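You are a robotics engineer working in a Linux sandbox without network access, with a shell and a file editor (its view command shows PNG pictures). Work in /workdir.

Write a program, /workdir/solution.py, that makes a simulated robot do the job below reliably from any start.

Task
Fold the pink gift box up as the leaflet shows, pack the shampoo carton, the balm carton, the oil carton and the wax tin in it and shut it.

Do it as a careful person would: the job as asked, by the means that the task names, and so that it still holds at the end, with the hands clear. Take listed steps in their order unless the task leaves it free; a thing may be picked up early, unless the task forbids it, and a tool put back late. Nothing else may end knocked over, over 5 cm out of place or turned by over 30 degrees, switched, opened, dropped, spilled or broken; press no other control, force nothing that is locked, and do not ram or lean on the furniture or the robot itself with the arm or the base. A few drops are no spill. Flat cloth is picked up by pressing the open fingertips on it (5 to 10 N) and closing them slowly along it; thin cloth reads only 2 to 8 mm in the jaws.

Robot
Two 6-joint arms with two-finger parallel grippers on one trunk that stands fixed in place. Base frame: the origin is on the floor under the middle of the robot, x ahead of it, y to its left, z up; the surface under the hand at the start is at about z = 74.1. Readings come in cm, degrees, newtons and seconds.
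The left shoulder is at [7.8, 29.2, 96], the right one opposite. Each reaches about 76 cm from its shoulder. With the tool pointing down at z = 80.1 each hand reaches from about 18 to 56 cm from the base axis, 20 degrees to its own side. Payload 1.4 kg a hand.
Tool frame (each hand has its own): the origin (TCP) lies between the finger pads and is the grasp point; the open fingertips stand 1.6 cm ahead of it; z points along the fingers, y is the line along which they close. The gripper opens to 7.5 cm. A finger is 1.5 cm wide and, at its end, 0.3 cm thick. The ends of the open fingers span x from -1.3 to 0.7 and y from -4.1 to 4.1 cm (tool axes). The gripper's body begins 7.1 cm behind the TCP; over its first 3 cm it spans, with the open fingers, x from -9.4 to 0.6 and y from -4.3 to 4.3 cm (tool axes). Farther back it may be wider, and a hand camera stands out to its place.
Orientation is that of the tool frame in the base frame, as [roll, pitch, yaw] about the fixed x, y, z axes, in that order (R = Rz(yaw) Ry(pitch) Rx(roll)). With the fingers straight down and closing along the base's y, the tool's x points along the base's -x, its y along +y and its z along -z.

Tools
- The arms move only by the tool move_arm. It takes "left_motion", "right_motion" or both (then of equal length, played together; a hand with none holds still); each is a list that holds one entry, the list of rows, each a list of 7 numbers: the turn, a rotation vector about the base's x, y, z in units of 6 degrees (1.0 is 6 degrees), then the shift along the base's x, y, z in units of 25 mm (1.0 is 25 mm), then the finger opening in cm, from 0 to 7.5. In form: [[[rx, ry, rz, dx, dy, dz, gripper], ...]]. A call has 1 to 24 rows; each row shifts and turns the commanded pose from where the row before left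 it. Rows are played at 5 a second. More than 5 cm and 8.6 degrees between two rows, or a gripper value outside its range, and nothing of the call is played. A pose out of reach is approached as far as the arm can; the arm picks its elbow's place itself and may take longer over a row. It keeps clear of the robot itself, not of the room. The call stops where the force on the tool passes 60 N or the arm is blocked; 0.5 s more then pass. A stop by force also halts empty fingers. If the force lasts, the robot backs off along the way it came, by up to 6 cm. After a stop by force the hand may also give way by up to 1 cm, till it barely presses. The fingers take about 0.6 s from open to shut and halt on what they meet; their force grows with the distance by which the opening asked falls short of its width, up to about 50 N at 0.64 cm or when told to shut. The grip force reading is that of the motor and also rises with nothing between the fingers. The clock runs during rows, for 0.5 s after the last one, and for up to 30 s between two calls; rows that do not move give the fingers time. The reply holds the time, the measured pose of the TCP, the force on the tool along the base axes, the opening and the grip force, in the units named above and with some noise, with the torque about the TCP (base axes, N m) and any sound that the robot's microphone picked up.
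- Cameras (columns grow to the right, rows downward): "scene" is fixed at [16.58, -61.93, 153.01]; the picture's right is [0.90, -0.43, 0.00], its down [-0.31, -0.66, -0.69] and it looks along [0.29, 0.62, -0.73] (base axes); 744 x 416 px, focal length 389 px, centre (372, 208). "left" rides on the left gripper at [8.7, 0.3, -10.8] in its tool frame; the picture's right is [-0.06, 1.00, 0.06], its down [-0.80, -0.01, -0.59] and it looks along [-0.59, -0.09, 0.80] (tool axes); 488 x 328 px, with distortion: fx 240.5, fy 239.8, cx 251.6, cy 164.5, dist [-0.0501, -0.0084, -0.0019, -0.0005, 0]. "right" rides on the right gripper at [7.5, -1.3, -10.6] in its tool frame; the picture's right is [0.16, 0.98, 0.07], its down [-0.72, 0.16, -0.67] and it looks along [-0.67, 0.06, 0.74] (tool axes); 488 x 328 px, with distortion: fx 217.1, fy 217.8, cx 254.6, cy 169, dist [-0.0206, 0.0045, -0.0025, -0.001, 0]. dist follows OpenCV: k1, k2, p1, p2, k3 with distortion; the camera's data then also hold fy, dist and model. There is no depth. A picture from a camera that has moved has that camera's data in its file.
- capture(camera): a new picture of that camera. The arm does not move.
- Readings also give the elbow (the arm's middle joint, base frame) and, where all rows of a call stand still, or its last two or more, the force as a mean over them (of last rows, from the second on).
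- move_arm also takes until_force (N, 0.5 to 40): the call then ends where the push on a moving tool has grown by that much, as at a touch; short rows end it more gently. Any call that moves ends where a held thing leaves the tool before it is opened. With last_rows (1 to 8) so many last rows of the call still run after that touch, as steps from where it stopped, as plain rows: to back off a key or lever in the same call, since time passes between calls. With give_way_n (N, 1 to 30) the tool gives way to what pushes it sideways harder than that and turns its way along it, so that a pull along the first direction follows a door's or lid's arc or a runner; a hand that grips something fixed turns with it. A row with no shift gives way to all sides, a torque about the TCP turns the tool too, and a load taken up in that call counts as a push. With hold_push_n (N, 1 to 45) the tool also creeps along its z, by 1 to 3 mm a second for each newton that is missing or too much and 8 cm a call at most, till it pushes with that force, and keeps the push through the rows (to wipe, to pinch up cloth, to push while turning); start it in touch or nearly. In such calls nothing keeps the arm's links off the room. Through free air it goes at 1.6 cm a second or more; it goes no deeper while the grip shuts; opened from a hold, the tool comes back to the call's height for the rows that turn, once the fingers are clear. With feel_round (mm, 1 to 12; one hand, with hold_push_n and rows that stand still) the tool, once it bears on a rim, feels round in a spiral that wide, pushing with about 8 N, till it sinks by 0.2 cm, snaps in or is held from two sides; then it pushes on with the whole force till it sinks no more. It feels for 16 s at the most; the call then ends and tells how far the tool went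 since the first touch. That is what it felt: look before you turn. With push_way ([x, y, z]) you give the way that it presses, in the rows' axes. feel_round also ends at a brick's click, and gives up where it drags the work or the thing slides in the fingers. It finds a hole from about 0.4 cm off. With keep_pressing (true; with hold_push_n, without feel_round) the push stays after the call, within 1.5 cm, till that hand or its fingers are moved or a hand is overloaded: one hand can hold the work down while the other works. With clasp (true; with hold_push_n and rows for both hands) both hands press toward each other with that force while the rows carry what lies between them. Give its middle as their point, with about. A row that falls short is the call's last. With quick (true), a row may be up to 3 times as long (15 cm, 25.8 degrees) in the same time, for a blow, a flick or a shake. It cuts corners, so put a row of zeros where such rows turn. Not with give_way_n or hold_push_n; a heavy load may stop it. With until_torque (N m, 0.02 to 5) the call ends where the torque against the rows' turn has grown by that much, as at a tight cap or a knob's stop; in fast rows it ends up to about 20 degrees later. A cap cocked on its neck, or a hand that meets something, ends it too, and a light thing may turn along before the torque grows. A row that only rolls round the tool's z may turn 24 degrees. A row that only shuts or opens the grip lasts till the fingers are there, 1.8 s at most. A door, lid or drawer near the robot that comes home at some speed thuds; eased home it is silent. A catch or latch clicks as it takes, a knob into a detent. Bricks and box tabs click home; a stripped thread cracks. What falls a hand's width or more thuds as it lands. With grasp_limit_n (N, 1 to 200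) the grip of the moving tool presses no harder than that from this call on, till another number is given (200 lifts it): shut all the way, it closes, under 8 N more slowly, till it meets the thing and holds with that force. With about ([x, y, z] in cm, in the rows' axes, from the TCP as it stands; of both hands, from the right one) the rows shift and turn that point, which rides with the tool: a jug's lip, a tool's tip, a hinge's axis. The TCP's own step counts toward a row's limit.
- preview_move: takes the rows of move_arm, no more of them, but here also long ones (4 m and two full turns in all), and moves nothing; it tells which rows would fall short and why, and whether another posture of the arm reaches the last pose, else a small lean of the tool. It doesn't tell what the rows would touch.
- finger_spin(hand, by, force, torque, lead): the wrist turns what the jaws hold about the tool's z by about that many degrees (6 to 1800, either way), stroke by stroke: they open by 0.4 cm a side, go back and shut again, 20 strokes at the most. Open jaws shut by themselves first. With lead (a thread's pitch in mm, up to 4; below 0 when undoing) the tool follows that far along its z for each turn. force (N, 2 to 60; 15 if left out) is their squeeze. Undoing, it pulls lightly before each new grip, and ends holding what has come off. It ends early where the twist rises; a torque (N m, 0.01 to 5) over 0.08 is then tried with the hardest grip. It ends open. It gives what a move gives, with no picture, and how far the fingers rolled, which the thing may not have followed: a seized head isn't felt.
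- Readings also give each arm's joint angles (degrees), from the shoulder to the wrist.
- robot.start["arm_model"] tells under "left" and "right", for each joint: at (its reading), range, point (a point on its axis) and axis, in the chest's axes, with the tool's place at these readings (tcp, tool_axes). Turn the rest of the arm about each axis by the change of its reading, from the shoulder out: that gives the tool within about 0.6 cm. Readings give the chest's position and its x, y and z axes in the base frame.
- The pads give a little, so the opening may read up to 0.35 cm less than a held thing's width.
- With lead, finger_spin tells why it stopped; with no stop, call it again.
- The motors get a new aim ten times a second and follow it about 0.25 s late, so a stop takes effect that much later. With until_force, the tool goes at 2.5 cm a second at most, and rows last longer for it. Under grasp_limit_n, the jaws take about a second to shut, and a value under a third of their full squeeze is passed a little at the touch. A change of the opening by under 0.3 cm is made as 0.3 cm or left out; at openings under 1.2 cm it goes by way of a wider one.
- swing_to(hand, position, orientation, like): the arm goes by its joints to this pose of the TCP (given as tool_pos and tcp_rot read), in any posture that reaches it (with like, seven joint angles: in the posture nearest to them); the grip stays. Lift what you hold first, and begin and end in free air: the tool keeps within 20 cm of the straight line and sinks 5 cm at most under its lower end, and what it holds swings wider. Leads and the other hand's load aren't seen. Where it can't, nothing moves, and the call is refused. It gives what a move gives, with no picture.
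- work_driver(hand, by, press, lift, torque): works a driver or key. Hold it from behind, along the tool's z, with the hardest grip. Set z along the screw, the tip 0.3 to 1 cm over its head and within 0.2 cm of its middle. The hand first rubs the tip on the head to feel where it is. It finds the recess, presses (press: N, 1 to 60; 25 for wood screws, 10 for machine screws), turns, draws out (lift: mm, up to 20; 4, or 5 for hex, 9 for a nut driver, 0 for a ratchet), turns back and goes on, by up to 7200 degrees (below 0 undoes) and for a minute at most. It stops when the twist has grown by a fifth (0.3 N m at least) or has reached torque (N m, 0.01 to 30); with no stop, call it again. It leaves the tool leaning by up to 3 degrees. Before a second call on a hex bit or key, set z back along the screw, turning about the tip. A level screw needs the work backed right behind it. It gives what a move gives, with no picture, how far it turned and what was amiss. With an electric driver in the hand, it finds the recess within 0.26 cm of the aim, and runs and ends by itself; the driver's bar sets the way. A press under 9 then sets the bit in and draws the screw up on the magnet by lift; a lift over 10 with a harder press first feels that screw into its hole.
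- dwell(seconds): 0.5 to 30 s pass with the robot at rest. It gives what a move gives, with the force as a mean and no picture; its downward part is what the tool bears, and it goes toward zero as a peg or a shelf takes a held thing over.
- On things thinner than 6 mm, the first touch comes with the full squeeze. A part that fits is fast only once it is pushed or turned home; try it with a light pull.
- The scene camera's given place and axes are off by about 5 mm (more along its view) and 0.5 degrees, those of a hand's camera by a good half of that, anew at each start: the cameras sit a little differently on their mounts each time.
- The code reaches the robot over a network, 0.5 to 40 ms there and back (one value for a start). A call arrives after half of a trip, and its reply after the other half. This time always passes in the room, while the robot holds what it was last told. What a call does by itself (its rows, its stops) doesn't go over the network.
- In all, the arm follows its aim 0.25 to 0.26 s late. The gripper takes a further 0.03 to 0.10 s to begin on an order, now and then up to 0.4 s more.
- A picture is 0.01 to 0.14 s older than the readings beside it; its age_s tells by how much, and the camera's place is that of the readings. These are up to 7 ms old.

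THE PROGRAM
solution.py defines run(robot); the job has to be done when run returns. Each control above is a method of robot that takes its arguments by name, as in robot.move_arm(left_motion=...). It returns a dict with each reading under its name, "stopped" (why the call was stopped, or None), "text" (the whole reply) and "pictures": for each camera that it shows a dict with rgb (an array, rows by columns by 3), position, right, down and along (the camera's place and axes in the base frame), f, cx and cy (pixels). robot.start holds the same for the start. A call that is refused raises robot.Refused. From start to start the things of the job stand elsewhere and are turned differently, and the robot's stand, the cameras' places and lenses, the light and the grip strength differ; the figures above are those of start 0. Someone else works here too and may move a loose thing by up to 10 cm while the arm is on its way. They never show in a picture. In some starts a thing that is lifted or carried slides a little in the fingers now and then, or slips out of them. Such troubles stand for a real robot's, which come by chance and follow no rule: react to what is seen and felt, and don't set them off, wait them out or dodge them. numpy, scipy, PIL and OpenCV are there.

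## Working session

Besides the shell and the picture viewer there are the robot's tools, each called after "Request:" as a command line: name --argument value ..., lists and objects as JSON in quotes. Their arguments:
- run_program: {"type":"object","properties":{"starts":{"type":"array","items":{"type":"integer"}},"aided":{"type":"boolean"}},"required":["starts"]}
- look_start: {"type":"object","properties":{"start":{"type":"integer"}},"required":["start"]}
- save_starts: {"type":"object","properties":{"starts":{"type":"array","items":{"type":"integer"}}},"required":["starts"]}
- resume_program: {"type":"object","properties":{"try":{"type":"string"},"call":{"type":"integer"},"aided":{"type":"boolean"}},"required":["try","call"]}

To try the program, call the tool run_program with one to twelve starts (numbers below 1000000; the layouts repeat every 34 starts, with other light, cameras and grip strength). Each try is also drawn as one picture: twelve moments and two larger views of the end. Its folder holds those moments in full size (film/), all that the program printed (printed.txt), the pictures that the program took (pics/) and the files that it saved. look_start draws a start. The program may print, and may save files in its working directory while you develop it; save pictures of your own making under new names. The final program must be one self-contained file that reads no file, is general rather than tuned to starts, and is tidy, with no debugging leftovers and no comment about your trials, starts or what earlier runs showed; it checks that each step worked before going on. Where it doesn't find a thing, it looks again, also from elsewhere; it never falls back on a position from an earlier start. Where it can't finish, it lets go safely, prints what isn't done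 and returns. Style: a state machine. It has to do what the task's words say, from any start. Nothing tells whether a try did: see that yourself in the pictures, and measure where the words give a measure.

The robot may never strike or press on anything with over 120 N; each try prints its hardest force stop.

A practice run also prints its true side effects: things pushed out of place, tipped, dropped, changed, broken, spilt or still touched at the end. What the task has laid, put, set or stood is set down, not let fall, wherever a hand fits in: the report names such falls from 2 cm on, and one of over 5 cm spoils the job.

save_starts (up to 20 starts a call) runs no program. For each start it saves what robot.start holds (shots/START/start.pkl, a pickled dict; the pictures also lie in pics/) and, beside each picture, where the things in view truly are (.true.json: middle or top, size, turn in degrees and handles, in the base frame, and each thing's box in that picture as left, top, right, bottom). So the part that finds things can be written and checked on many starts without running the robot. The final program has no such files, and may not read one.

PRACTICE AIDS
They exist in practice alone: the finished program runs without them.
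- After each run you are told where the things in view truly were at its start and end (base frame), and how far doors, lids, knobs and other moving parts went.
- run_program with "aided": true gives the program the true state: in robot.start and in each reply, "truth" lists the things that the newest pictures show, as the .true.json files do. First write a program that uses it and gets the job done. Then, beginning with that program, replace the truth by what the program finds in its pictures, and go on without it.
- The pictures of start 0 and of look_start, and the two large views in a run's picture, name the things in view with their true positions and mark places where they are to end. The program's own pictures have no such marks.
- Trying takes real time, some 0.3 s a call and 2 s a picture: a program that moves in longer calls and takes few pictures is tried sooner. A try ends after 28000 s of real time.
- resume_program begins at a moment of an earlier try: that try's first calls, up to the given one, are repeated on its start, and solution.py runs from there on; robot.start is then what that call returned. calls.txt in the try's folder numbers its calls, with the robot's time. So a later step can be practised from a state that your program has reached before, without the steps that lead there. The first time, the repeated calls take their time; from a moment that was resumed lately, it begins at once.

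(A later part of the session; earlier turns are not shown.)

```bash
cd /workdir; cat src/e_rig.py
```

```text
# ---------------------------------------------------------------- moving

class Setback(Exception):
    """A step went wrong and may be tried again."""


class Step(namedtuple("Step", "T grip force point", defaults=((0, 0, 0), pad()))):
    """A true tool pose and an opening, with the force that this point of the tool is to exert there."""

    def raised(self, height):
        return Step(pose(p=(0, 0, height)) @ self.T, self.grip, point=self.point)

    def load(self, hand, q):
        """By how much the soft joints must be commanded beyond q to give that force."""
        if not np.any(self.force):
            return np.zeros(6)
        axes, points = joint_axes(hand, q)
        return (np.cross(apply(self.T, self.point) - points, self.force) * axes).sum(1) / 100 / STIFFNESS


class Arm:
    def __init__(self, robot, hand, world):
        self.robot, self.hand, self.world = robot, hand, world
        self.sag, self.way = np.zeros(6), np.zeros(6)
        self.take(robot.start)
        self.grip = float(np.clip(self.width, 0, WIDE))
        self.command, self.aim, self.load = self.read, self.read, np.zeros(6)
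        self.carried, self.clicks = None, 0   # the good in the jaws, in the tool's frame; the clicks heard so far

    @staticmethod
    def pose_read(reply, hand):
        return pose(Rotation.from_euler("xyz", reply[hand + "_tcp_rot"], degrees=True).as_matrix(),
                    reply[hand + "_tool_pos"])

    def take(self, reply):
        self.read = ik(self.hand, self.pose_read(reply, self.hand))
        self.width = reply[self.hand + "_grip_width"]
        self.squeeze = reply[self.hand + "_gripper_force"]
        self.force = np.array(reply[self.hand + "_ft_force"], float)

    def bend(self):
        lag = self.read - self.command
        return GEAR_GIVE * lag + 0.1 * np.tanh(lag / 0.2)

    def error(self):
        return self.world.joint_error(self.hand, self.read)

    def joints(self):
        return self.read + self.bend() + self.error()

    def place(self):
        return fk(self.hand, self.joints())

    def balls(self):
        return ball_places(self.hand, self.joints(), self.width)

    def here(self):
        return Step(self.place(), self.grip)

    def carry(self, good):
        """Notes how the good sits in the jaws, which centre it between them."""
        good = good.moved(inv(self.place()))
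        self.carried = good.moved(pose(p=-good.place()[1] * EY))

    def orders_to(self, step, speed):
        """Commanded joints and openings that lead straight to the step, at most speed cm apart."""
        start, load, grip = fk(self.hand, self.aim + self.error()), self.load, self.grip
        turn = rotvec(step.T[:3, :3] @ start[:3, :3].T)
        shift = apply(step.T, step.point) - apply(start, step.point)
        goal = ik(self.hand, step.T)
        more = step.load(self.hand, goal) - load
        n = int(max(norm(shift) / speed, (norm(turn) + norm(more)) / min(3 + 2 * speed, 7),
                    abs(step.grip - grip) / (2 * speed), abs(goal - self.error() - self.aim)[2] / (2.5 + 3 * speed))) + 1
        orders = []
        for t in np.arange(1, n + 1) / n:
            R = cv2.Rodrigues(np.radians(t * turn))[0] @ start[:3, :3]
            q = ik(self.hand, tool_at(R, apply(start, step.point) + t * shift, step.point))
            aim = q - self.world.joint_error(self.hand, q)
            self.way = np.clip(self.way + (aim - self.aim) / 0.15, -1, 1)
            self.aim, self.load, self.grip = aim, load + t * more, grip + t * (step.grip - grip)
            command = aim + (1 + GEAR_GIVE) * self.load - self.sag + STICTION * self.way
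            orders.append((np.clip(command, JOINT_LOW - 1, JOINT_HIGH + 1), float(np.clip(self.grip, 0, WIDE))))
        return orders

    def play(self, orders, **options):
        """Plays as many orders as one call takes, and returns those that are left."""
        rows, owners = [], []
        for i, (command, grip) in enumerate(orders):
            before, after = fk(self.hand, [self.command, command])
            turn, shift = rotvec(after[:3, :3] @ before[:3, :3].T), after[:3, 3] - before[:3, 3]
            n = int(max(norm(turn) / 8.4, norm(shift) / 4.8)) + 1
            if len(rows) + n > 24:
                break
            rows += [[*(turn / 6 / n).tolist(), *(shift / 2.5 / n).tolist(), grip]] * n
            owners += [i] * n
            self.command = command
        reply = self.robot.move_arm(**{self.hand + "_motion": [rows]}, **options)
        self.take(reply)
        self.clicks += reply["text"].count("click")
        if "left the tool" in reply["text"] and not self.carried:
            self.command = self.read
            return orders[owners[int(re.search(r"in row (\d+)", reply["text"])[1]) - 1]:]
        if reply["stopped"] or "out of reach" in reply["text"]:
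            self.aim, self.load = self.read, np.zeros(6)
            self.command = self.read if reply["stopped"] else self.command
            raise Setback(f"the {self.hand} arm was stopped")
        return orders[owners[-1] + 1:]

    def go(self, *steps, speed=1.0, rest=0, **options):
        read, load = self.read, self.load
        orders = [order for step in steps for order in self.orders_to(step, speed)]
        orders += orders[-1:] * rest
        while orders:
            orders = self.play(orders, **options)
        self.world.arm_moved(self.hand, max(abs(self.read - read) + 8 * abs(self.load - load)), self.load)

    def glide(self, *steps, speed=3.0, **options):
        """A move that ends in free air, and so shows how far the joints sag."""
        self.go(*steps, speed=speed, rest=1, **options)
        self.sag += np.clip(0.7 * (self.read - self.aim), -0.7, 0.7)

    def relax(self):
        """Stops pushing, where the hand is."""
        self.go(self.here(), speed=0.6)

    def miss(self, step):
        return apply(self.place(), step.point) - apply(step.T, step.point)

    def settle(self, step, speed=1.5):
        for _ in range(3):
            self.glide(step, speed=speed)
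            if norm(self.miss(step)) < 0.15:
                break

    def follow(self, steps, push, most, stride=0.8):
        """Pushes along closely spaced steps, as hard as it takes up to a limit; tells whether it got to the end."""
        places = np.array([apply(step.T, step.point) for step in steps])
        ways = np.gradient(places, axis=0)
        along = np.append(0, np.cumsum(norm(np.diff(places, axis=0))))
        done, stalls = 0.0, 0
        while done < along[-1] - 0.5 * stride and stalls < 3:
            i = min(np.searchsorted(along, done + stride), len(steps) - 1)
            self.go(steps[i]._replace(force=steps[i].force + push * unit(ways[i])), speed=0.5)
            got = along[np.argmin([norm(self.miss(step)) for step in steps])]
            push = np.clip(push + 2.5 * (along[i] - got), 0, most)
            stalls, done = stalls + (push == most and got < done + 0.1), got
        return stalls < 3


class Rig:
    """Both arms and the cameras, and the room they have."""

    def __init__(self, robot):
        self.robot = robot
        self.world = World({hand: inv(Arm.pose_read(robot.start, hand)) @ View(hand, robot.start["pictures"][hand]).T
                            for hand in HANDS})
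        self.arms = {hand: Arm(robot, hand, self.world) for hand in HANDS}
        self.gains = dict.fromkeys(CAMERAS, 1)
        self.doubts = {}   # the courses of the creases that are being worked on
        for camera in CAMERAS:
            view = self.view_of(camera, robot.start)
            self.gains[camera] = view.grey_gains(self.world.eye(view), self.world.x[2])

    def picture(self, camera):
        return self.view_of(camera, self.robot.capture(camera=camera))

    def view_of(self, camera, reply):
        view = View(camera, reply["pictures"][camera], self.gains[camera])
        if camera in HANDS:
            arm = self.arms[camera]
            view.read = arm.read = ik(camera, view.T @ inv(self.world.mounts[camera]))
            view.bend = arm.bend()
        eye = self.world.eye(view)
        for hand, arm in self.arms.items():
            view.hide_balls(eye, arm.balls(), RADII + (0.1 if hand == camera else 0.7))
            if camera == "scene":
                base, _, elbow = frames(hand, arm.joints())[:3, :3, 3]
                view.hide_balls(eye, np.vstack([np.linspace(base, elbow, 7), base - 6 * EZ]), [5] * 8)
        return view

    def goods_about(self, but=None):
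        world = self.world
        goods = [*world.goods.values(), *(good.moved(world.box()) for good in world.packed.values())]
        return [good for good in goods if good.name != but]

    def inspect(self, cameras=CAMERAS, earlier=()):
        """A look that finds out anew how the creases stand that are being worked on."""
        return self.look(cameras, self.doubts, earlier)

    def look(self, cameras=CAMERAS, doubts=None, earlier=()):
        """Updates the box from new pictures; doubts gives the course of each crease whose angle is not known."""
        views = [self.picture(camera) for camera in cameras]
        carried = [arm.carried.moved(arm.place()) for arm in self.arms.values() if arm.carried]
        masks = [view.free.copy() for view in views]
        for view, good in itertools.product(views, self.goods_about() + carried):
            if good.name not in self.world.packed or self.world.angle("lid") < 45:
                view.hide(view.project(self.world.eye(view), good._replace(size=good.size + (1, 1, 0)).corners()))
        self.world.update([*earlier, *views], doubts or {})
        for view, mask in zip(views, masks):
            view.free = mask
        return views

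    def standing(self, but=None):
        """Blocks for the goods and for the panels that rise from the table, but for one and what it carries."""
        poses = {name: T for name, T in self.world.poses().items() if but not in lineage(name)}
        blocks = [block for block in panel_blocks(poses) if top_of(block) > self.world.x[2] + 1]
        return blocks + [good.block() for good in self.goods_about(but)]

    def inland(self, points):
        """How far behind the table's near edge these points lie."""
        return apply(inv(self.world.table), points)[..., 0]

    def off_leaflet(self, points):
        """How far these points are from the space behind the blank where the leaflet stands."""
        inland, aside, height = np.moveaxis(apply(inv(self.world.table), points) - self.world.x[2] * EZ, -1, 0)
        return np.maximum(self.world.depth + 0.25 * height - inland, abs(aside) - 26)

    def room(self, hand, steps, blocks=(), blades=False, beyond=0):
        """The least room (cm) that these steps leave to the joints' ends and to all around; and the arm's balls."""
        q = np.array([ik(hand, step.T) for step in steps])
        room = joint_margin(q - self.arms[hand].error()).min() / 3
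        if room < -3:
            return room, None
        loads = np.array([step.load(hand, posture) for step, posture in zip(steps, q)])
        grips, pressing = np.array([step.grip for step in steps]), abs(loads).max(1) > 3
        balls = ball_places(hand, q, grips)
        swept = np.concatenate([balls, ball_places(hand, (q + loads)[pressing], grips[pressing])])
        height = balls[..., 2] - self.world.x[2]
        gaps = [room, joint_margin(q + loads - self.arms[hand].error()) / 3, (25 - abs(loads)) / 2,
                (q[:, 2] - JOINT_LOW[2] - 12 * pressing) / 3,
                (swept[..., 0] - RADII - np.interp(swept[..., 2], (90, 100), (16, 14)))[:, BALLS[:, 0] == 6],
                (height - RADII)[:, ~BLADE], self.off_leaflet(balls) + beyond - RADII]
        gaps += [self.inland(apply(step.T, step.point)) - 1 for step in steps if step.force[2] < -10]
        gaps += [(block_distance(balls, *block) - RADII)[:, blades | ~BLADE] + 1 for block in blocks]
        return min(np.min(gap) for gap in gaps), swept

    @staticmethod
    def apart(balls, others):
        """The room between two arms, over any number of postures of each."""
        a, b = balls.reshape(-1, 3), others.reshape(-1, 3)
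        return (cdist(a, b) - np.resize(RADII, len(a))[:, None] - np.resize(RADII, len(b))).min() - 3

    def rank(self, options, *around):
        """Options (cost, hand, steps, payload) as (room, cost, hand, balls, payload), the best first."""
        ranked = [(*self.room(hand, steps, *around), cost, hand, payload) for cost, hand, steps, payload in options]
        ranked = [(room, cost, hand, balls, payload) for room, balls, cost, hand, payload in ranked if room > -1]
        return sorted(ranked, key=lambda option: option[1] - self.comfort(option[0]))

    @staticmethod
    def comfort(room):
        return -6 * np.exp(-room)

    def best(self, ranked):
        """The best of the ranked options, and how good it is."""
        return (self.comfort(ranked[0][0]) - ranked[0][1], ranked[0][4]) if ranked else (-np.inf, None)

    def choose(self, works, holds):
        """The best pair of ranked options that go with each other, and how good it is."""
        best = (-np.inf, None, None)
        for room, cost, hand, balls, work in works:
            for room2, cost2, hand2, balls2, hold in holds:
                score = self.comfort(room) + self.comfort(room2) - cost - cost2
                if score <= best[0]:
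                    break
                if hand2 != hand:
                    score += self.comfort(self.apart(balls, balls2) / 2)
                    best = max(best, (score, work, hold), key=lambda pair: pair[0])
        return best

    def over(self, step):
        """The step, lifted clear of all that stands on the table."""
        step = step.raised(max(self.world.x[2] + WALL + 2.8 - apply(step.T, pad())[2], 0))
        balls = BALLS[BALLS[:, 0] == 6]
        places = apply(step.T, balls[:, 1:4] + np.outer(balls[:, 5], EY) * step.grip / 2)
        places = np.vstack([places] + [arm.carried.moved(step.T).corners() for arm in self.arms.values() if arm.carried])
        lifts, radii = np.arange(0, 20.0), np.pad(balls[:, 4], (0, len(places) - len(balls)))
        close = [(block_distance(places + lifts[:, None, None] * EZ, *block) - radii).min(1) < 2 for block in self.standing()]
        return step.raised(max(lifts[np.any(close, 0)], default=-1) + 1 if close else 0)

    def parked(self, hand):
        return Step(pose(DOWN, (32, 36 * SIDE[hand], self.world.x[2] + 19)), self.arms[hand].grip)

    def route(self, hand, start, goal):
        """Steps from one pose to another by the joints, never sinking below the lower end, and over all in between."""
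        a, b = ik(hand, start.T), ik(hand, goal.T)
        shares = np.linspace(0, 1, int(abs(b - a).max() / 12) + 2)
        steps = [Step(fk(hand, a + t * (b - a)), start.grip + t * (goal.grip - start.grip)) for t in shares]
        heights = np.array([apply(step.T, pad())[2] for step in steps])
        between = [step.raised(max(min(heights[[0, -1]]) - z, 0)) for step, z in zip(steps[1:-1], heights[1:-1])]
        return [steps[0], *map(self.over, between), steps[-1]]

    def travel(self, **goals):
        """Brings the hands to these steps in free air, one at a time, by the shortest way with room."""
        blocks, best = self.standing(), (-np.inf, [])
        for parks in ((), ("left",), ("right",), HANDS, HANDS[::-1]):
            for order in itertools.permutations(goals):
                now, legs, room = {hand: arm.here() for hand, arm in self.arms.items()}, [], np.inf
                for hand, goal in [(hand, self.parked(hand)) for hand in parks] + [(hand, goals[hand]) for hand in order]:
                    steps, still = self.route(hand, now[hand], goal), now[OTHER[hand]]
                    free, balls = self.room(hand, steps[1:], blocks, True)
                    if balls is not None:
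                        free = min(free, self.apart(balls, ball_places(OTHER[hand], ik(OTHER[hand], still.T), still.grip)) / 2)
                    room, now[hand] = min(room, free), goal
                    legs.append((hand, steps[1:]))
                score = self.comfort(room) - 0.1 * sum(len(steps) for _, steps in legs)
                if set(parks) <= set(goals) and score > best[0]:
                    best = (score, legs)
        for hand, steps in best[1]:
            if len(steps) > 1 or not np.allclose(steps[0].T, self.arms[hand].place(), atol=0.05, rtol=0.02):
                self.arms[hand].glide(*steps, speed=4.0)

    def park(self):
        self.travel(**{hand: self.parked(hand) for hand in HANDS})

    def alone(self, hand, step):
        """Brings one hand over the step, with the other out of the way."""
        self.travel(**{OTHER[hand]: self.parked(OTHER[hand]), hand: self.over(step)})

    def lift(self, *hands):
        """Takes the hands straight up, leaning them back where the arm could not follow else."""
        for hand in hands:
            here = self.arms[hand].here()
            axis = joint_axes(hand, self.arms[hand].read)[0][1]
            ups = [self.over(here._replace(T=tool_at(rot(axis, -lean) @ here.T[:3, :3], apply(here.T, pad()))))
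                   for lean in (0, 10, 20, 35, -15)]
            self.arms[hand].glide(max(ups, key=lambda up: min(joint_margin(ik(hand, up.T)), 2)), speed=2.0)
```

```bash
cd /workdir; cat src/d_world.py; cat src/b_blank.py
```

```text
# ---------------------------------------------------------------- what is known

class World:
    """A Kalman filter over the box's pose, its crease angles, and the errors of the arms and cameras."""

    BOX = np.arange(4)                                  # x, y, table height, yaw
    PLACE = np.array([0, 1, 3])
    CREASE = {name: 3 + i for i, name in enumerate(NAMES) if i}
    OFFSET = {"left": np.arange(18, 24), "right": np.arange(24, 30)}
    PLAY = {"left": np.arange(30, 36), "right": np.arange(36, 42)}
    MOUNT = {"left": np.arange(42, 48), "right": np.arange(48, 54), "scene": np.arange(54, 60)}
    PLAY_SD = np.array([0.2, 0.2, 0.22, 0.3, 0.3, 0.25])

    def __init__(self, mounts):
        self.mounts = mounts
        self.x = np.zeros(60)
        self.x[2] = 74.0
        sd = np.full(60, 0.1)
        sd[self.BOX] = 2, 2, 0.9, 4
        sd[self.MOUNT["scene"]] = 0.5, 0.5, 0.9, 0.5, 0.5, 0.5
        for hand in HANDS:
            sd[self.OFFSET[hand]] = 1.0, 1.3, 1.8, 2.8, 2.2, 2.5
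            sd[self.PLAY[hand]] = self.PLAY_SD
            sd[self.MOUNT[hand]] = 0.25, 0.25, 0.4, 0.3, 0.3, 0.3
        self.P = np.diag(sd ** 2)
        self.table, self.depth = pose(p=(20, 0, 0)), 40.0   # the table's near edge, and how far it is free behind that
        self.goods, self.packed = {}, {}                    # loose goods in the base frame, packed ones in the box's

    def box(self, x=None):
        x = self.x if x is None else x
        return pose(rot(EZ, x[3]), x[:3])

    @contextmanager
    def box_at(self, place):
        """Imagines the box at another place (x, y, yaw)."""
        here = self.x[self.PLACE]
        self.x[self.PLACE] = place
        try:
            yield
        finally:
            self.x[self.PLACE] = here

    def angle(self, name):
        return self.x[self.CREASE[name]]

    def poses(self, x=None, changes=()):
        x = self.x if x is None else x
        return folded(self.box(x), {**{name: x[i] for name, i in self.CREASE.items()}, **dict(changes)})

    def joint_error(self, hand, q, x=None):
        """By how much the unloaded joints truly differ from their readings."""
        x = self.x if x is None else x
        error = x[self.OFFSET[hand]] + x[self.PLAY[hand]]
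        error[3] -= 0.9 * sin(q[1] + q[2] + q[3] - 180)
        return error

    def eye(self, view, x=None):
        x = self.x if x is None else x
        T = view.T
        if view.camera == "pinned":
            return self.box(x) @ T
        if view.camera in HANDS:
            q = view.read + view.bend + self.joint_error(view.camera, view.read, x)
            T = fk(view.camera, q) @ self.mounts[view.camera]
        return T @ nudge(x[self.MOUNT[view.camera]])

    def expect(self, name, angle, sd=0.1):
        i = self.CREASE[name]
        self.x[i], self.P[i, :], self.P[:, i] = angle, 0, 0
        self.P[i, i] = sd ** 2

    def loosen_box(self, shift, turn):
        self.P[self.PLACE, self.PLACE] += shift ** 2, shift ** 2, turn ** 2

    def arm_moved(self, hand, degrees, load):
        i, keep = self.PLAY[hand], 0.95 * np.exp(-degrees / 40)
        self.x[i] *= keep
        self.P[i, :] *= keep
        self.P[:, i] *= keep
        self.P[i, i] += (1 - keep ** 2) * (self.PLAY_SD + 0.06 * abs(load)) ** 2

    def measure(self, J, miss, sd):
        gain = self.P @ J.T @ np.linalg.inv(J @ self.P @ J.T + np.eye(len(J)) * sd ** 2)
        self.x = self.x + gain @ miss
        self.P = self.P - gain @ J @ self.P

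    def find_box(self, views, yaws):
        """Puts the box where its shape best covers the pink in the views; tells how well it does (1 at best)."""
        maps, best = [], (-np.inf,)
        for view in views:
            px, seen = view.table_pixels(self.eye(view), self.x[2])
            maps.append(np.float32(seen * (2.0 * sample(view.tinted(PINK), px) - 1)))
        share = 1 / np.maximum(np.sum(np.abs(maps), 0), 1)
        for yaw in yaws:
            poses, score = self.poses(np.r_[self.x[:3], yaw, self.x[4:]]), 0
            for view, evidence in zip(views, maps):
                eye, shape = self.eye(view)[:3, 3] - self.x[:3], np.zeros((145, 145), np.float32)
                for name, T in poses.items():
                    rays = apply(T, np.insert(PANELS[name].outline, 2, MID, 1)) - self.x[:3] - eye
                    shadow = eye[:2] - rays[:, :2] * eye[2] / np.minimum(rays[:, 2:], -1)
                    cv2.fillPoly(shape, [np.rint(shadow / CELL + 72).astype(np.int32)], 1)
                rim = cv2.dilate(shape, np.ones((9, 9))) - shape
                score = score + cv2.filter2D(evidence * share, -1, 0.5 * (shape / shape.sum() - rim / rim.sum()),
                                             borderType=cv2.BORDER_CONSTANT)
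            best = max(best, (score.max(), *GRID.reshape(-1, 3)[score.argmax(), :2], yaw))
        self.x[self.PLACE] = best[1:]
        self.loosen_box(1.5, 4)
        return best[0]

    def find_table(self, views):
        """Finds the table's near edge as the longest straight line before the blank."""
        evidence = np.zeros(GRID.shape[:2], np.float32)
        for view in views:
            px, seen = view.table_pixels(self.eye(view), self.x[2])
            seen = cv2.erode(np.uint8(seen & (sample(view.pink, px) < 25) & ~TRUNK), np.ones((3, 5)))
            shade = cv2.blur(np.log(sample(view.rgb, px) + 10), (1, 3))
            change = norm(np.roll(shade, 1, 1) - np.roll(shade, -1, 1))
            grey = np.roll(np.ptp(shade, axis=2), -3, 1) < 0.2
            evidence += np.clip(change / 0.15 - 0.3, 0, 1) * seen * grey
        blank, y, best = apply(self.box(), EDGE_PLACE), GRID[:, :1, 1], (-np.inf,)
        for turn in np.arange(-15, 15.1, 0.5):
            depths = blank @ rot(EZ, turn)[:, 0]
            edges = depths.min() - np.arange(-10, 17, CELL)
            x = (edges - y * sin(turn)) / cos(turn)
            lengths = sample(evidence, (np.stack(np.broadcast_arrays(x, y), -1) - GRID[0, 0, :2]) / CELL).sum(0)
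            best = max(best, (lengths.max(), turn, edges[lengths.argmax()], depths.max()))
        _, turn, edge, farthest = best
        middle = apply(self.box(), (0, 7, 0)) @ rot(EZ, turn)[:, 1]
        self.table, self.depth = pose(rot(EZ, turn)) @ pose(p=(edge, middle, 0)), farthest + 4 - edge

    def sight_fingers(self, view, grip):
        """Corrects a hand camera's mount by where its picture shows the two fingertips."""
        i, J, miss = self.MOUNT[view.camera], [], []
        for finger in (1, -1):
            def corners(six):
                return view.project(self.mounts[view.camera] @ nudge(six), blade_corners(finger, grip))
            px = corners(self.x[i])
            origin = np.rint(px[0]).astype(int) - (14, 8)
            shape = np.full((28 * 8, 29 * 8), 255, np.uint8)
            cv2.fillConvexPoly(shape, cv2.convexHull(np.rint((px - origin) * 8 + 3.5).astype(np.int32)), 0)
            shape = cv2.GaussianBlur(cv2.resize(shape, (29, 28), interpolation=cv2.INTER_AREA), (0, 0), 1)
            window = view.bright[origin[1] - 16:origin[1] + 44, origin[0] - 16:origin[0] + 45]
            match = cv2.matchTemplate(np.minimum(window, np.percentile(window, 60)), shape.astype(np.float32),
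                                      cv2.TM_CCOEFF_NORMED)
            _, best, _, at = cv2.minMaxLoc(cv2.resize(match, None, fx=5, fy=5, interpolation=cv2.INTER_CUBIC))
            if best < 0.9:
                return False
            rows = np.zeros((2, len(self.x)))
            rows[:, i] = np.transpose([(corners(self.x[i] + 0.01 * u)[0] - px[0]) / 0.01 for u in np.eye(6)])
            J.append(rows)
            miss.append((np.array(at) - 2) / 5 - 16)
        self.measure(np.vstack(J), np.concatenate(miss), 0.6)
        return True

    def edge_jacobian(self, view, x, eye, poses, edges):
        """How each edge sample moves along its normal with each unknown."""
        local = apply(inv(eye), edges.place)
        grad_local = np.stack([((view.lens(local + 0.01 * u) - edges.px) * edges.normal).sum(1) / 0.01
                               for u in np.eye(3)], 1)
        grad = grad_local @ eye[:3, :3].T

        def turned(axes, points):
            return RAD * (np.cross(edges.place, grad) @ axes.T - grad @ np.cross(axes, points).T)

        J = np.zeros((len(grad), len(x)))
        axes = np.array([EZ] + [poses[name][:3, :3] @ PANELS[name].axis for name in NAMES[1:]])
        points = np.array([apply(poses[name], PANELS[name].crease) for name in NAMES])
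        J[:, 3:18] = turned(axes, points) * CARRIES[:, edges.panel].T
        if view.camera == "pinned":
            J[:, 3] = 0
            return J
        J[:, :3] = grad
        J[:, self.MOUNT[view.camera]] = -np.hstack([grad_local, RAD * np.cross(local, grad_local)])
        if view.camera in HANDS:
            arm = -turned(*joint_axes(view.camera, view.read + self.joint_error(view.camera, view.read, x)))
            J[:, self.OFFSET[view.camera]] = J[:, self.PLAY[view.camera]] = arm
        return J

    def fit(self, views, start, skip=()):
        """The estimate and its covariance that best match the edges in these views, but for the skipped panels."""
        counts = ~CARRIES[[NAMES.index(name) for name in skip]].any(0)
        x, prior = start.copy(), np.linalg.inv(self.P)
        H = prior
        for share in (1, 0.65, 0.4, 0.25, 0.14, 0.07, 0, 0):
            poses, parts = self.poses(x), []
            for view in views:
                eye = self.eye(view, x)
                edges = visible_edges(view, eye, poses)
                if len(edges.px) < 8:
                    continue
                J = self.edge_jacobian(view, x, eye, poses, edges)
                reach = np.maximum(1.5, share * np.minimum(1.5 * np.sqrt(((J @ self.P) * J).sum(1)), 24))
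                miss, found = find_edges(view, edges, reach)
                parts.append((J, miss, reach, found * counts[edges.panel] * np.minimum(edges.length / 12, 0.7)))
            if not parts:
                break
            J, miss, reach, weight = map(np.concatenate, zip(*parts))
            step = np.zeros(len(x))
            for narrow in (1, 0.7, 0.5):
                w = weight / (1 + ((miss - J @ step) / (narrow * reach + 0.5)) ** 2) ** 2
                w /= np.maximum(1, 0.3 * reach) ** 2
                H = prior + J.T @ (J * w[:, None])
                step = np.linalg.solve(H, J.T @ (w * miss) - prior @ (x - start))
            x += step
        P = np.linalg.inv(H)
        return x, (P + P.T) / 2

    def support(self, views, x, slack=1.5):
        """For each panel: the length of its edges (pixels) that the views bear out, and the length they should."""
        poses, hit, due = self.poses(x), np.zeros(len(NAMES)), np.zeros(len(NAMES))
        for view in views:
            edges = visible_edges(view, self.eye(view, x), poses)
            if len(edges.px):
                miss, found = find_edges(view, edges, slack)
                hit += np.bincount(edges.panel, edges.length * found * np.exp(-0.5 * (miss / slack) ** 2), len(NAMES))
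                due += np.bincount(edges.panel, edges.length, len(NAMES))
        return hit, due

    def merit(self, views, x, slack=1.5):
        hit, due = self.support(views, x, slack)
        return (hit - 0.4 * due).sum()

    def scan(self, views, x, doubts):
        """The best few estimates along a course that the doubtful creases may have taken together."""
        knots = np.array(list(doubts.values()), float)
        along = np.append(0, np.cumsum(abs(np.diff(knots)).sum(0)))
        course = np.tile(x, (int(along[-1] / 3) + 1, 1))
        for name, angles in zip(doubts, knots):
            course[:, self.CREASE[name]] = np.interp(3 * np.arange(len(course)), along, angles)
        merits = np.array([self.merit(views, guess, 2.5) for guess in course])
        for _ in range(3):
            best = merits.argmax()
            merits[max(best - 4, 0):best + 5] = -np.inf
            yield course[best]

    def observe(self, views, doubts):
        """Takes in the views, and tells what share of the box's outline they bear out."""
        creases = [i for i in self.CREASE.values() if self.P[i, i] > 0.02]
        self.P[creases, creases] += 4
        best, fits = self.fit(views, self.x, doubts), []
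        for first in range(len(doubts)):
            for guess in self.scan(views, best[0], dict(list(doubts.items())[first:])):
                for name in doubts:
                    self.expect(name, guess[self.CREASE[name]], 3 if len(doubts) == 1 else 8)
                fits.append(self.fit(views, self.x))
            best = max(fits, key=lambda fit: self.merit(views, fit[0]))
        self.x, self.P = best
        hit, due = self.support(views, self.x)
        return hit.sum() / (due.sum() + 1)

    def pin(self, view, doubts):
        """Takes in a view but for the doubtful creases, and ties it to the box, so that it can tell of them later."""
        self.x, self.P = self.fit([view], self.x, doubts)
        view.T, view.camera = inv(self.box()) @ self.eye(view), "pinned"
        return view

    def update(self, views, doubts):
        """Like observe, but searches for the box anew if it is not where it was."""
        before = self.x.copy(), self.P.copy()
        share = self.observe(views, doubts)
        if share < 0.6 and len(views) > 1:
            first, (self.x, self.P) = (self.x, self.P), before
            self.find_box(views, self.x[3] + np.arange(-45, 46, 3))
            again = self.observe(views, doubts)
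            if again > share + 0.1:
                return again
            self.x, self.P = first
        return share


# ---------------------------------------------------------------- the blank
# Its own frame has the origin on the table under the floor's middle, and y toward the lid.

BOARD = 0.29
MID = BOARD / 2
HALF_X, HALF_Y, WALL, LID = 9.16, 8.16, 4.72, 15.29
TOP = WALL + BOARD
Panel = namedtuple("Panel", "parent crease axis outline")


def blank_panels():
    def whole(half):
        return half + [(-x, y) for x, y in half[::-1]]

    panels = {
        "floor": (None, (0, 0), EX, whole([(HALF_X, -HALF_Y), (HALF_X, HALF_Y)])),
        "front": ("floor", (0, -HALF_Y), -EX, whole([(HALF_X, -12.88), (HALF_X, -HALF_Y)])),
        "rim": ("front", (0, -12.88), -EX, whole([(8.68, -13.54), (8.68, -12.88)])),
        "inner": ("rim", (0, -13.54), -EX, whole([(3.4, -17.95), (3.4, -18.18), (6.75, -18.18), (6.75, -17.95),
                                                  (8.68, -17.95), (8.68, -13.54)])),
        "back": ("floor", (0, HALF_Y), EX, whole([(HALF_X, HALF_Y), (HALF_X, 12.87)])),
        "lid": ("back", (0, 12.87), EX, whole([(8.7, 12.87), (8.7, 28.16)])),
        "flap": ("lid", (0, 28.16), EX, whole([(8.2, 28.16), (7.0, 32.0)])),
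    }
    for s, tag in ((1, "+"), (-1, "-")):
        for name, parent, crease, axis, outline in (
            ("side", "floor", (HALF_X, 0), -s * EY, [(HALF_X, -7.82), (13.9, -7.82), (13.9, 7.82), (HALF_X, 7.82)]),
            ("front ear", "side" + tag, (11.5, -7.82), -EX,
             [(9.36, -13.66), (12.55, -13.66), (13.72, -11.7), (13.72, -7.82), (9.36, -7.82)]),
            ("back ear", "side" + tag, (11.5, 7.82), EX,
             [(9.36, 7.82), (13.72, 7.82), (13.72, 11.3), (12.55, 13.1), (9.36, 13.1)]),
            ("wing", "lid", (8.7, 21.8), -s * EY,
             [(8.7, 13.5), (9.7, 13.85), (10.9, 15.0), (11.8, 16.3), (12.5, 17.7), (12.5, 26.0), (8.7, 27.45)]),
        ):
            panels[name + tag] = (parent, (s * crease[0], crease[1]), axis, [(s * x, y) for x, y in outline][::s])
    return {name: Panel(parent, np.array([*crease, MID]), axis, np.array(outline, float))
            for name, (parent, crease, axis, outline) in panels.items()}


PANELS = blank_panels()
NAMES = list(PANELS)
SIDES = ("side+", "side-")
SLOTS = [np.array([(x, -7.78), (x, -7.26), (x + 3.65, -7.26), (x + 3.65, -7.78)]) for x in (-6.9, 3.25)]


def lineage(name):
    return [name] + lineage(PANELS[name].parent) if name else []


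CARRIES = np.array([[a in lineage(b) for b in NAMES] for a in NAMES])


def cell(xy):
    return np.clip(np.rint((xy + (16, 20)) * 20), 0, (639, 1079)).astype(np.int32)


def blank_map():
    """Raster of the flat blank: each cell holds its panel's number, or -1."""
    raster = np.full((1080, 640), -1, np.int32)
    for i, name in enumerate(NAMES):
        cv2.fillPoly(raster, [cell(PANELS[name].outline)], i)
    return cv2.fillPoly(raster, [cell(slot) for slot in SLOTS], -1)


BLANK_MAP = blank_map()


def panel_at(xy):
    ij = cell(xy)
    return BLANK_MAP[ij[..., 1], ij[..., 0]]


def edge_samples(step=0.6):
    """Points along all panel edges: panel number, place, outward direction, and whether the edge is a cut one."""
    rows = []
    for i, name in enumerate(NAMES):
        for loop in [PANELS[name].outline] + (SLOTS if name == "floor" else []):
            for a, b in zip(loop, np.roll(loop, -1, 0)):
                n, out = int(round(norm(b - a) / step)), unit(b - a)[::-1] * (1, -1)
                for k in range(n):
                    p = a + (b - a) * (k + 0.5) / n
                    rows.append((i, *p, MID, *out, 0, panel_at(p + 0.09 * out) < 0))
    rows = np.array(rows)
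    return rows[:, 0].astype(int), rows[:, 1:4], rows[:, 4:7], rows[:, 7] > 0


EDGE_PANEL, EDGE_PLACE, EDGE_OUT, EDGE_CUT = edge_samples()


def folded(box, angles):
    """Pose of each panel, from flat coordinates to the base frame."""
    poses = {}
    for name, (parent, crease, axis, _) in PANELS.items():
        R = rot(axis, angles.get(name, 0.0))
        poses[name] = poses[parent] @ pose(R, crease - R @ crease) if parent else box
    return poses


def crease_frame(name):
    """In flat coordinates: the origin is under the crease, x points out along the flat panel, z up."""
    _, crease, axis, _ = PANELS[name]
    return pose(np.column_stack([np.cross(EZ, axis), -axis, EZ]), crease * (1, 1, 0))


def panel_blocks(poses):
    return [(T, np.append(PANELS[name].outline.min(0), 0), np.append(PANELS[name].outline.max(0), BOARD))
            for name, T in poses.items()]


def first_hit(poses, eye, targets):
    """For rays from the eye through the targets: how far along the first panel is met (1 at the target)."""
    T = np.array([poses[name] for name in NAMES])
    start = np.einsum("pji,pj->pi", T[:, :3, :3], eye - T[:, :3, 3])[:, None]
    way = (targets - eye) @ T[:, :3, :3]
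    face = MID + np.multiply.outer((0, MID), np.sign(start[..., 2] - MID))
    t = (face - start[..., 2]) / np.where(abs(way[..., 2]) < 1e-6, 1e-6, way[..., 2])
    hit = (t > 0) & (panel_at(start[..., :2] + t[..., None] * way[..., :2]) == np.arange(len(NAMES))[:, None])
    return np.where(hit, t, np.inf).min((0, 1))
```

```bash
cd /workdir; cat f.sh o.sh; cat mk.py; ls dev; cat dev/x1.py dev/x2.py 2>/dev/null; ls runs/072_start2 | head -20
```

```text
#!/bin/bash
sed 's/  */ /g; s/\[ /[/g; s/ \]/]/g' $(ls -d /workdir/runs/${1}* | awk '{print length, $0}' | sort -n | head -1 | cut -d' ' -f2)/full.txt | sed -n "/look#$2 /,/look#$3 /p" | cut -c1-140
#!/bin/bash
sed 's/  */ /g; s/\[ /[/g' $(ls -d /workdir/runs/${1}* | tail -1)/out.txt
#!/usr/bin/env python3
import sys,glob,zlib,base64,py_compile,pickle
s="".join(open(f).read() for f in sorted(glob.glob('/workdir/src/[a-z]_*.py')))
if len(sys.argv)>1:
    s+=open('/workdir/dev/hook.py').read()+open('/workdir/dev/xl.py').read();ck=None
    if len(sys.argv)>2:
        d=glob.glob('/workdir/runs/%s*'%sys.argv[2]);d=min(d,key=len)
        ck=pickle.load(open(d+'/looks.pkl','rb'))[int(sys.argv[3])]['ck'] if sys.argv[3].isdigit() else open(d+'/ck_%s.pkl'%sys.argv[3],'rb').read()
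        print(d.split('/')[-1],'call',pickle.loads(ck)['calls']);ck=base64.b64encode(zlib.compress(ck))
    s+="CK = %r\nSTART = %r\n"%(ck,sys.argv[4] if len(sys.argv)>4 else "SURVEY")+open('/workdir/dev/%s.py'%sys.argv[1]).read()
open('/workdir/solution.py','w').write(s);py_compile.compile('/workdir/solution.py',doraise=True)
brief.py
cam.py
ed.py
exp_lib.py
hook.py
kin.py
lk.py
model.py
mont.py
off.py
old
plans.py
seq.py
t2.py
t3.py
t4.py
t5.py
t6.py
t7.py
t8.py
tools.py
track0.py
x1.py
x2.py
xl.py
def main(robot):
    Dev.cheat = False; Dev.verbose = 0; Dev.maxfails = 7; Dev.until = None
    work(restore(Job, robot) if CK else Job(robot), State[START])
def main(robot):
    Dev.cheat = False; Dev.verbose = 1; Dev.maxfails = 0; Dev.until = None
    work(restore(Job, robot) if CK else Job(robot), State[START])
calls.txt
ck_fold_ears.pkl
ck_fold_side.pkl
ck_survey.pkl
film
film.png
full.txt
looks.pkl
out.txt
pics
printed.txt
solution.py
```

```bash
cd /workdir; cat dev/hook.py dev/xl.py; ./f.sh 072_start2 64 66
```

```text
# ======== dev hook
import pickle, base64, zlib, traceback, time
np.set_printoptions(suppress=True, linewidth=200, precision=2)
SHORT = {"left side":"side-","right side":"side+","left front ear":"front ear-","right front ear":"front ear+","left back ear":"back ear-","right back ear":"back ear+","front wall":"front","wall top":"rim","inner wall":"inner","back wall":"back","lid":"lid","left lid wing":"wing-","right lid wing":"wing+","lid flap":"flap"}
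AB = {n: n.replace("front ear", "fe").replace("back ear", "be").replace("side", "s").replace("wing", "w") for n in NAMES}
class Dev:
    ang = {}; box = None; things = {}; calls = 0; clock = 0; verbose = True; rig = None; looks = []; cheat = True; said = {}; keep = True
def P(*a, files=("out.txt", "full.txt")):
    for n in files:
        with open(n, "a") as f: f.write(" ".join(str(x) for x in a) + "\n")
def V(*a): P(*a, files=("full.txt",))
def dnote(r):
    for t in r.get("truth") or []:
        n = t["name"].replace("pink gift box ", "")
        if n in SHORT: Dev.ang[SHORT[n]] = t["now"]
        elif n == "pink gift box": Dev.box = t
        else: Dev.things[n] = t
    Dev.clock = r.get("clock", Dev.clock)
def differs(n, a):
    b = Dev.said.get(n, 0)
    if n != "box": return abs(a - b) >= 2
    return b == 0 or (abs(np.array(a.replace("t", "").split(","), float) - np.array(b.replace("t", "").split(","), float)) > (0.25, 0.25, 1.5, 1.5)).any()
def tstr(full=False):
    now = {AB[n]: int(round(a)) for n, a in Dev.ang.items()}
    if Dev.box: now["box"] = "%.1f,%.1f,%.0f,t%s" % (*Dev.box["centre"][:2], Dev.box["yaw"], Dev.box["tilt"])
    s = " ".join(f"{n}={a}" for n, a in now.items() if (a != 0 if full else differs(n, a)))
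    Dev.said.update({n: a for n, a in now.items() if full or differs(n, a)})
    return s
class Spy:
    def __init__(s, r): s._r = r; s.start = r.start; s.Refused = r.Refused; dnote(r.start)
    def __getattr__(s, n):
        def f(**kw):
            Dev.calls += 1
            r = getattr(s._r, n)(**kw); dnote(r)
            if n != "capture":
                for l in r["text"].split("\n"):
                    if not l.startswith(("clock", "left_", "right_", "chest")) and "joints allow" not in l and "stops so far" not in l: P("  >>", l[:200])
            return r
        return f
_go = Arm.go
def go(self, *steps, **kw):
    try: _go(self, *steps, **kw)
    finally:
        if steps:
            B = inv(self.world.box()); s = steps[-1]; t = tstr()
            (P if Dev.verbose > (not t) else V)(f"  {self.hand[0]}", apply(B @ self.place(), s.point).round(1), "m", (B[:3, :3] @ self.miss(s)).round(1), "F", (B[:3, :3] @ -self.force).round().astype(int), "g%.1f/%.0f" % (self.width, self.squeeze), t)
Arm.go = go
_look = Rig.look
def slim(v):
    return dict(camera=v.camera, T=v.T, pic=v.pic, free=np.packbits(v.free), read=v.read, bend=v.bend)
_vi = View.__init__
def vi(self, camera, picture, gains=1):
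    _vi(self, camera, picture, gains); self.pic = dict(picture, gains=gains); self.pic["rgb"] = cv2.imencode(".png", np.asarray(picture["rgb"], np.uint8))[1]
View.__init__ = vi
def look(self, cameras=(*HANDS, "scene"), doubts=None, earlier=()):
    W = self.world; x0, P0 = W.x.copy(), W.P.copy()
    views = _look(self, cameras, doubts, earlier)
    if Dev.keep: Dev.looks.append(dict(views=[slim(v) for v in (*earlier, *views)], ck=pickle.dumps(snap(self)), x=x0, P=P0, x1=W.x.copy(), doubts=doubts, ang=dict(Dev.ang), box=Dev.box, things=dict(Dev.things), mounts=W.mounts, call=Dev.calls))
    hit, due = W.support(views, W.x)
    bad = {n: (round(W.angle(n)), round(a)) for n, a in Dev.ang.items() if abs(W.angle(n) - a) > 5 + 12 * (a < 0) or n in (doubts or {})}
    e = W.x[:4] - [*Dev.box["centre"][:2], Dev.box["foot_top_z"][0], Dev.box["yaw"]] if Dev.box else W.x[:4]
    loud = bad or Dev.verbose > 1 or abs(e[:3]).max() > 2.5 or hit.sum() < 0.5 * due.sum()
    (P if loud else V)(f" look#{len(Dev.looks)-1} c{Dev.calls}", "".join(c[0] for c in cameras), "%.2f" % (hit.sum() / (due.sum() + 1)), e.round(1), " ".join(f"{AB[n]}:{a}/{b}" for n, (a, b) in bad.items()))
    if Dev.cheat:
        for n, (a, b) in bad.items():
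            if abs(a - b) > 6: W.expect(n, b, 2)
    return views
Rig.look = look
def snap(rig):
    return dict(world={k: v for k, v in rig.world.__dict__.items() if k not in ("goods", "packed")}, goods={n: tuple(g) for n, g in rig.world.goods.items()}, packed={n: tuple(g) for n, g in rig.world.packed.items()},
             arms={h: {k: (v and tuple(v) if k == "carried" else v) for k, v in a.__dict__.items() if k not in ("robot", "world")} for h, a in rig.arms.items()},
             rig={k: v for k, v in rig.__dict__.items() if k not in ("robot", "world", "arms")}, ang=Dev.ang, box=Dev.box, things=Dev.things, calls=Dev.calls)
def checkpoint(rig, tag):
    pickle.dump(snap(rig), open(f"ck_{tag}.pkl", "wb")); P(f"CK {tag} c{Dev.calls} t={Dev.clock:.0f}", tstr(True))
def restore(cls, robot):
    d = pickle.loads(zlib.decompress(base64.b64decode(CK)))
    rig = cls.__new__(cls); rig.__dict__.update(d["rig"]); rig.robot = robot
    rig.world = World(None); rig.world.__dict__.update(d["world"]); rig.arms = {}
    rig.world.goods = {n: Good(*g) for n, g in d["goods"].items()}
    rig.world.packed = {n: Good(*g) for n, g in d.get("packed", {}).items()}
    for h in HANDS:
        a = rig.arms[h] = Arm.__new__(Arm); a.clicks = 0; a.__dict__.update(d["arms"][h]); a.robot, a.world, a.carried = robot, rig.world, a.carried and Good(*a.carried)
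    Dev.ang, Dev.box, Dev.things, Dev.calls = d["ang"], d["box"], d["things"], d["calls"]; tstr()
    return rig
def short(s): return None if s is None else " ".join(str(np.round(x, 1).tolist() if isinstance(x, (float, tuple)) else x) for x in s[1:])
def run(robot):
    try: main(Spy(robot))
    except Halt: pass
    except Exception: P(traceback.format_exc()[-900:])
    P(f"END call {Dev.calls} t={Dev.clock:.0f}", tstr(True))
    pickle.dump(Dev.looks, open("looks.pkl", "wb"))
_attempt = attempt
class Halt(Exception): pass
Dev.until = None; Dev.fails = 0; Dev.maxfails = 99; Dev.ck = True
def attempt(job, step):
    t = time.process_time(); P("==", step.__name__)
    try: step(job); ok = True
    except (Setback, job.robot.Refused) as e: P("SETBACK", str(e)[:200], traceback.extract_tb(e.__traceback__)[-1].name, [f.name for f in traceback.extract_tb(e.__traceback__)[1:4]]); ok = False
    if ok and Dev.ck and step.__name__ != "recover": checkpoint(job, step.__name__)
    P("   cpu %.0f" % (time.process_time() - t))
    Dev.fails += not ok
    if Dev.fails > Dev.maxfails or (ok and step.__name__ == Dev.until): raise Halt
    return ok
def trace(cls, *names):
    for n in names:
        def f(self, *a, _f=getattr(cls, n), _n=n, **k):
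            P(" ", _n, *[short(x) if isinstance(x, (Stance, Astride, Hold)) else x.name if isinstance(x, Good) else x.hand if isinstance(x, Arm) else np.round(x, 1) if isinstance(x, (float, np.ndarray)) else x for x in a]); return _f(self, *a, **k)
        setattr(cls, n, f)
trace(Folder, "drag", "crack", "ratchet", "poke_ear", "turn_ear", "scoop_front", "roll_front", "stroke_front", "curl_front", "press_tabs", "raise_lid", "press", "bear_down")
trace(Packer, "pick", "stow", "draw_near", "set_down"); trace(Job, "tuck_flap")
 look#64 c526 lrs 0.78 [0.8 -0.2 -0.1 -1.1] front:37/36 rim:3/3 inner:25/24
 curl_front right front 2 90 4
 r [1.9 -17.1 7.7] m [-0.1 0. -0.1] F [-1 -1 1] g1.0/0 
 r [1.9 -17.2 5.2] m [-0.1 -0. -0.] F [-1 -1 0] g1.0/0 
 r [2.1 -7.3 8.1] m [0.1 -0.3 -0.3] F [1 1 0] g1.0/0 front=85 rim=5 inner=29
 r [2.2 -5.1 6.9] m [0.2 0.1 0.4] F [1 1 -5] g1.0/1 front=91 rim=14 inner=50
 r [2.3 -10.6 2.8] m [0.3 -0.8 -0.9] F [0 0 -4] g1.0/1 front=12 rim=11 inner=130
 r [2.1 -13. 5.6] m [0.1 0.1 -0.] F [1 0 -1] g1.0/0 front=30 rim=3 inner=67
 r [2.2 -13.3 10.5] m [0.1 0.1 -0.] F [0 0 0] g1.0/0 
 look#65 c536 lrs 0.82 [0.8 -0.2 -0.1 -1.] front:29/30 rim:36/3 inner:36/67
 roll_front right front 2 90 4
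 r [2. -14. 8.4] m [-0. -0.1 -0.2] F [-1 0 0] g7.5/0 
 r [2. -14. 1.3] m [0. -0. 0.1] F [1 0 0] g7.5/0 
 r [2.4 -8.9 3.8] m [0.4 -0.3 -0.3] F [-1 2 0] g7.5/0 front=80
 r [2.4 -8.3 4.3] m [0.4 0.3 0.3] F [-1 3 -2] g5.1/0 front=88
 r [2.4 -8.2 4.4] m [0.4 0.4 0.3] F [1 2 -2] g4.4/0 inner=78
 r [2.6 -8.1 3.2] m [0.6 0.9 1.] F [0 -1 -6] g3.1/0 fe-=90 front=90 rim=12 inner=118
 r [2.6 -8. 2.9] m [0.6 1. 0.7] F [0 1 -9] g3.0/0 rim=15 inner=120
 r [2.6 -8. 2.5] m [0.6 1. 0.3] F [0 1 -11] g3.1/1 s-=85 rim=18
 r [2.5 -7.9 1.] m [0.5 1.1 -1.2] F [0 -1 -4] g3.1/2 rim=23 inner=126 fe+=90
 stroke_front right front 2 90 4
 r [2.4 -7.6 0.4] m [0.4 0.7 -1.4] F [1 -1 5] g2.1/17 s-=87 rim=35
 r [2.3 -8.3 0.4] m [0.3 0.1 -1.4] F [0 0 7] g0.9/28 rim=56 inner=123
 r [2.5 -7.7 0.5] m [0.2 0. 0.1] F [1 0 2] g0.8/27 
 r [2.1 -9.5 1.5] m [0.1 -0.6 -0.3] F [1 1 1] g6.8/0 s-=83 fe-=88 front=73 rim=27 inner=73
 r [2.3 -5.9 8.6] m [0.1 0.2 0.] F [-1 -1 2] g6.8/0 front=52
 l [-2.9 5.3 0.5] m [-0. -0.3 -0.] F [1 -1 0] g6.0/0 
 l [-2.6 5.1 7.7] m [0.3 -0.1 0.2] F [0 0 0] g6.0/0 
 look#66 c555 lrs 0.86 [0.8 -0.3 -0.1 -0.1] fe-:94/88 front:54/52 rim:26/27 inner:73/73
```

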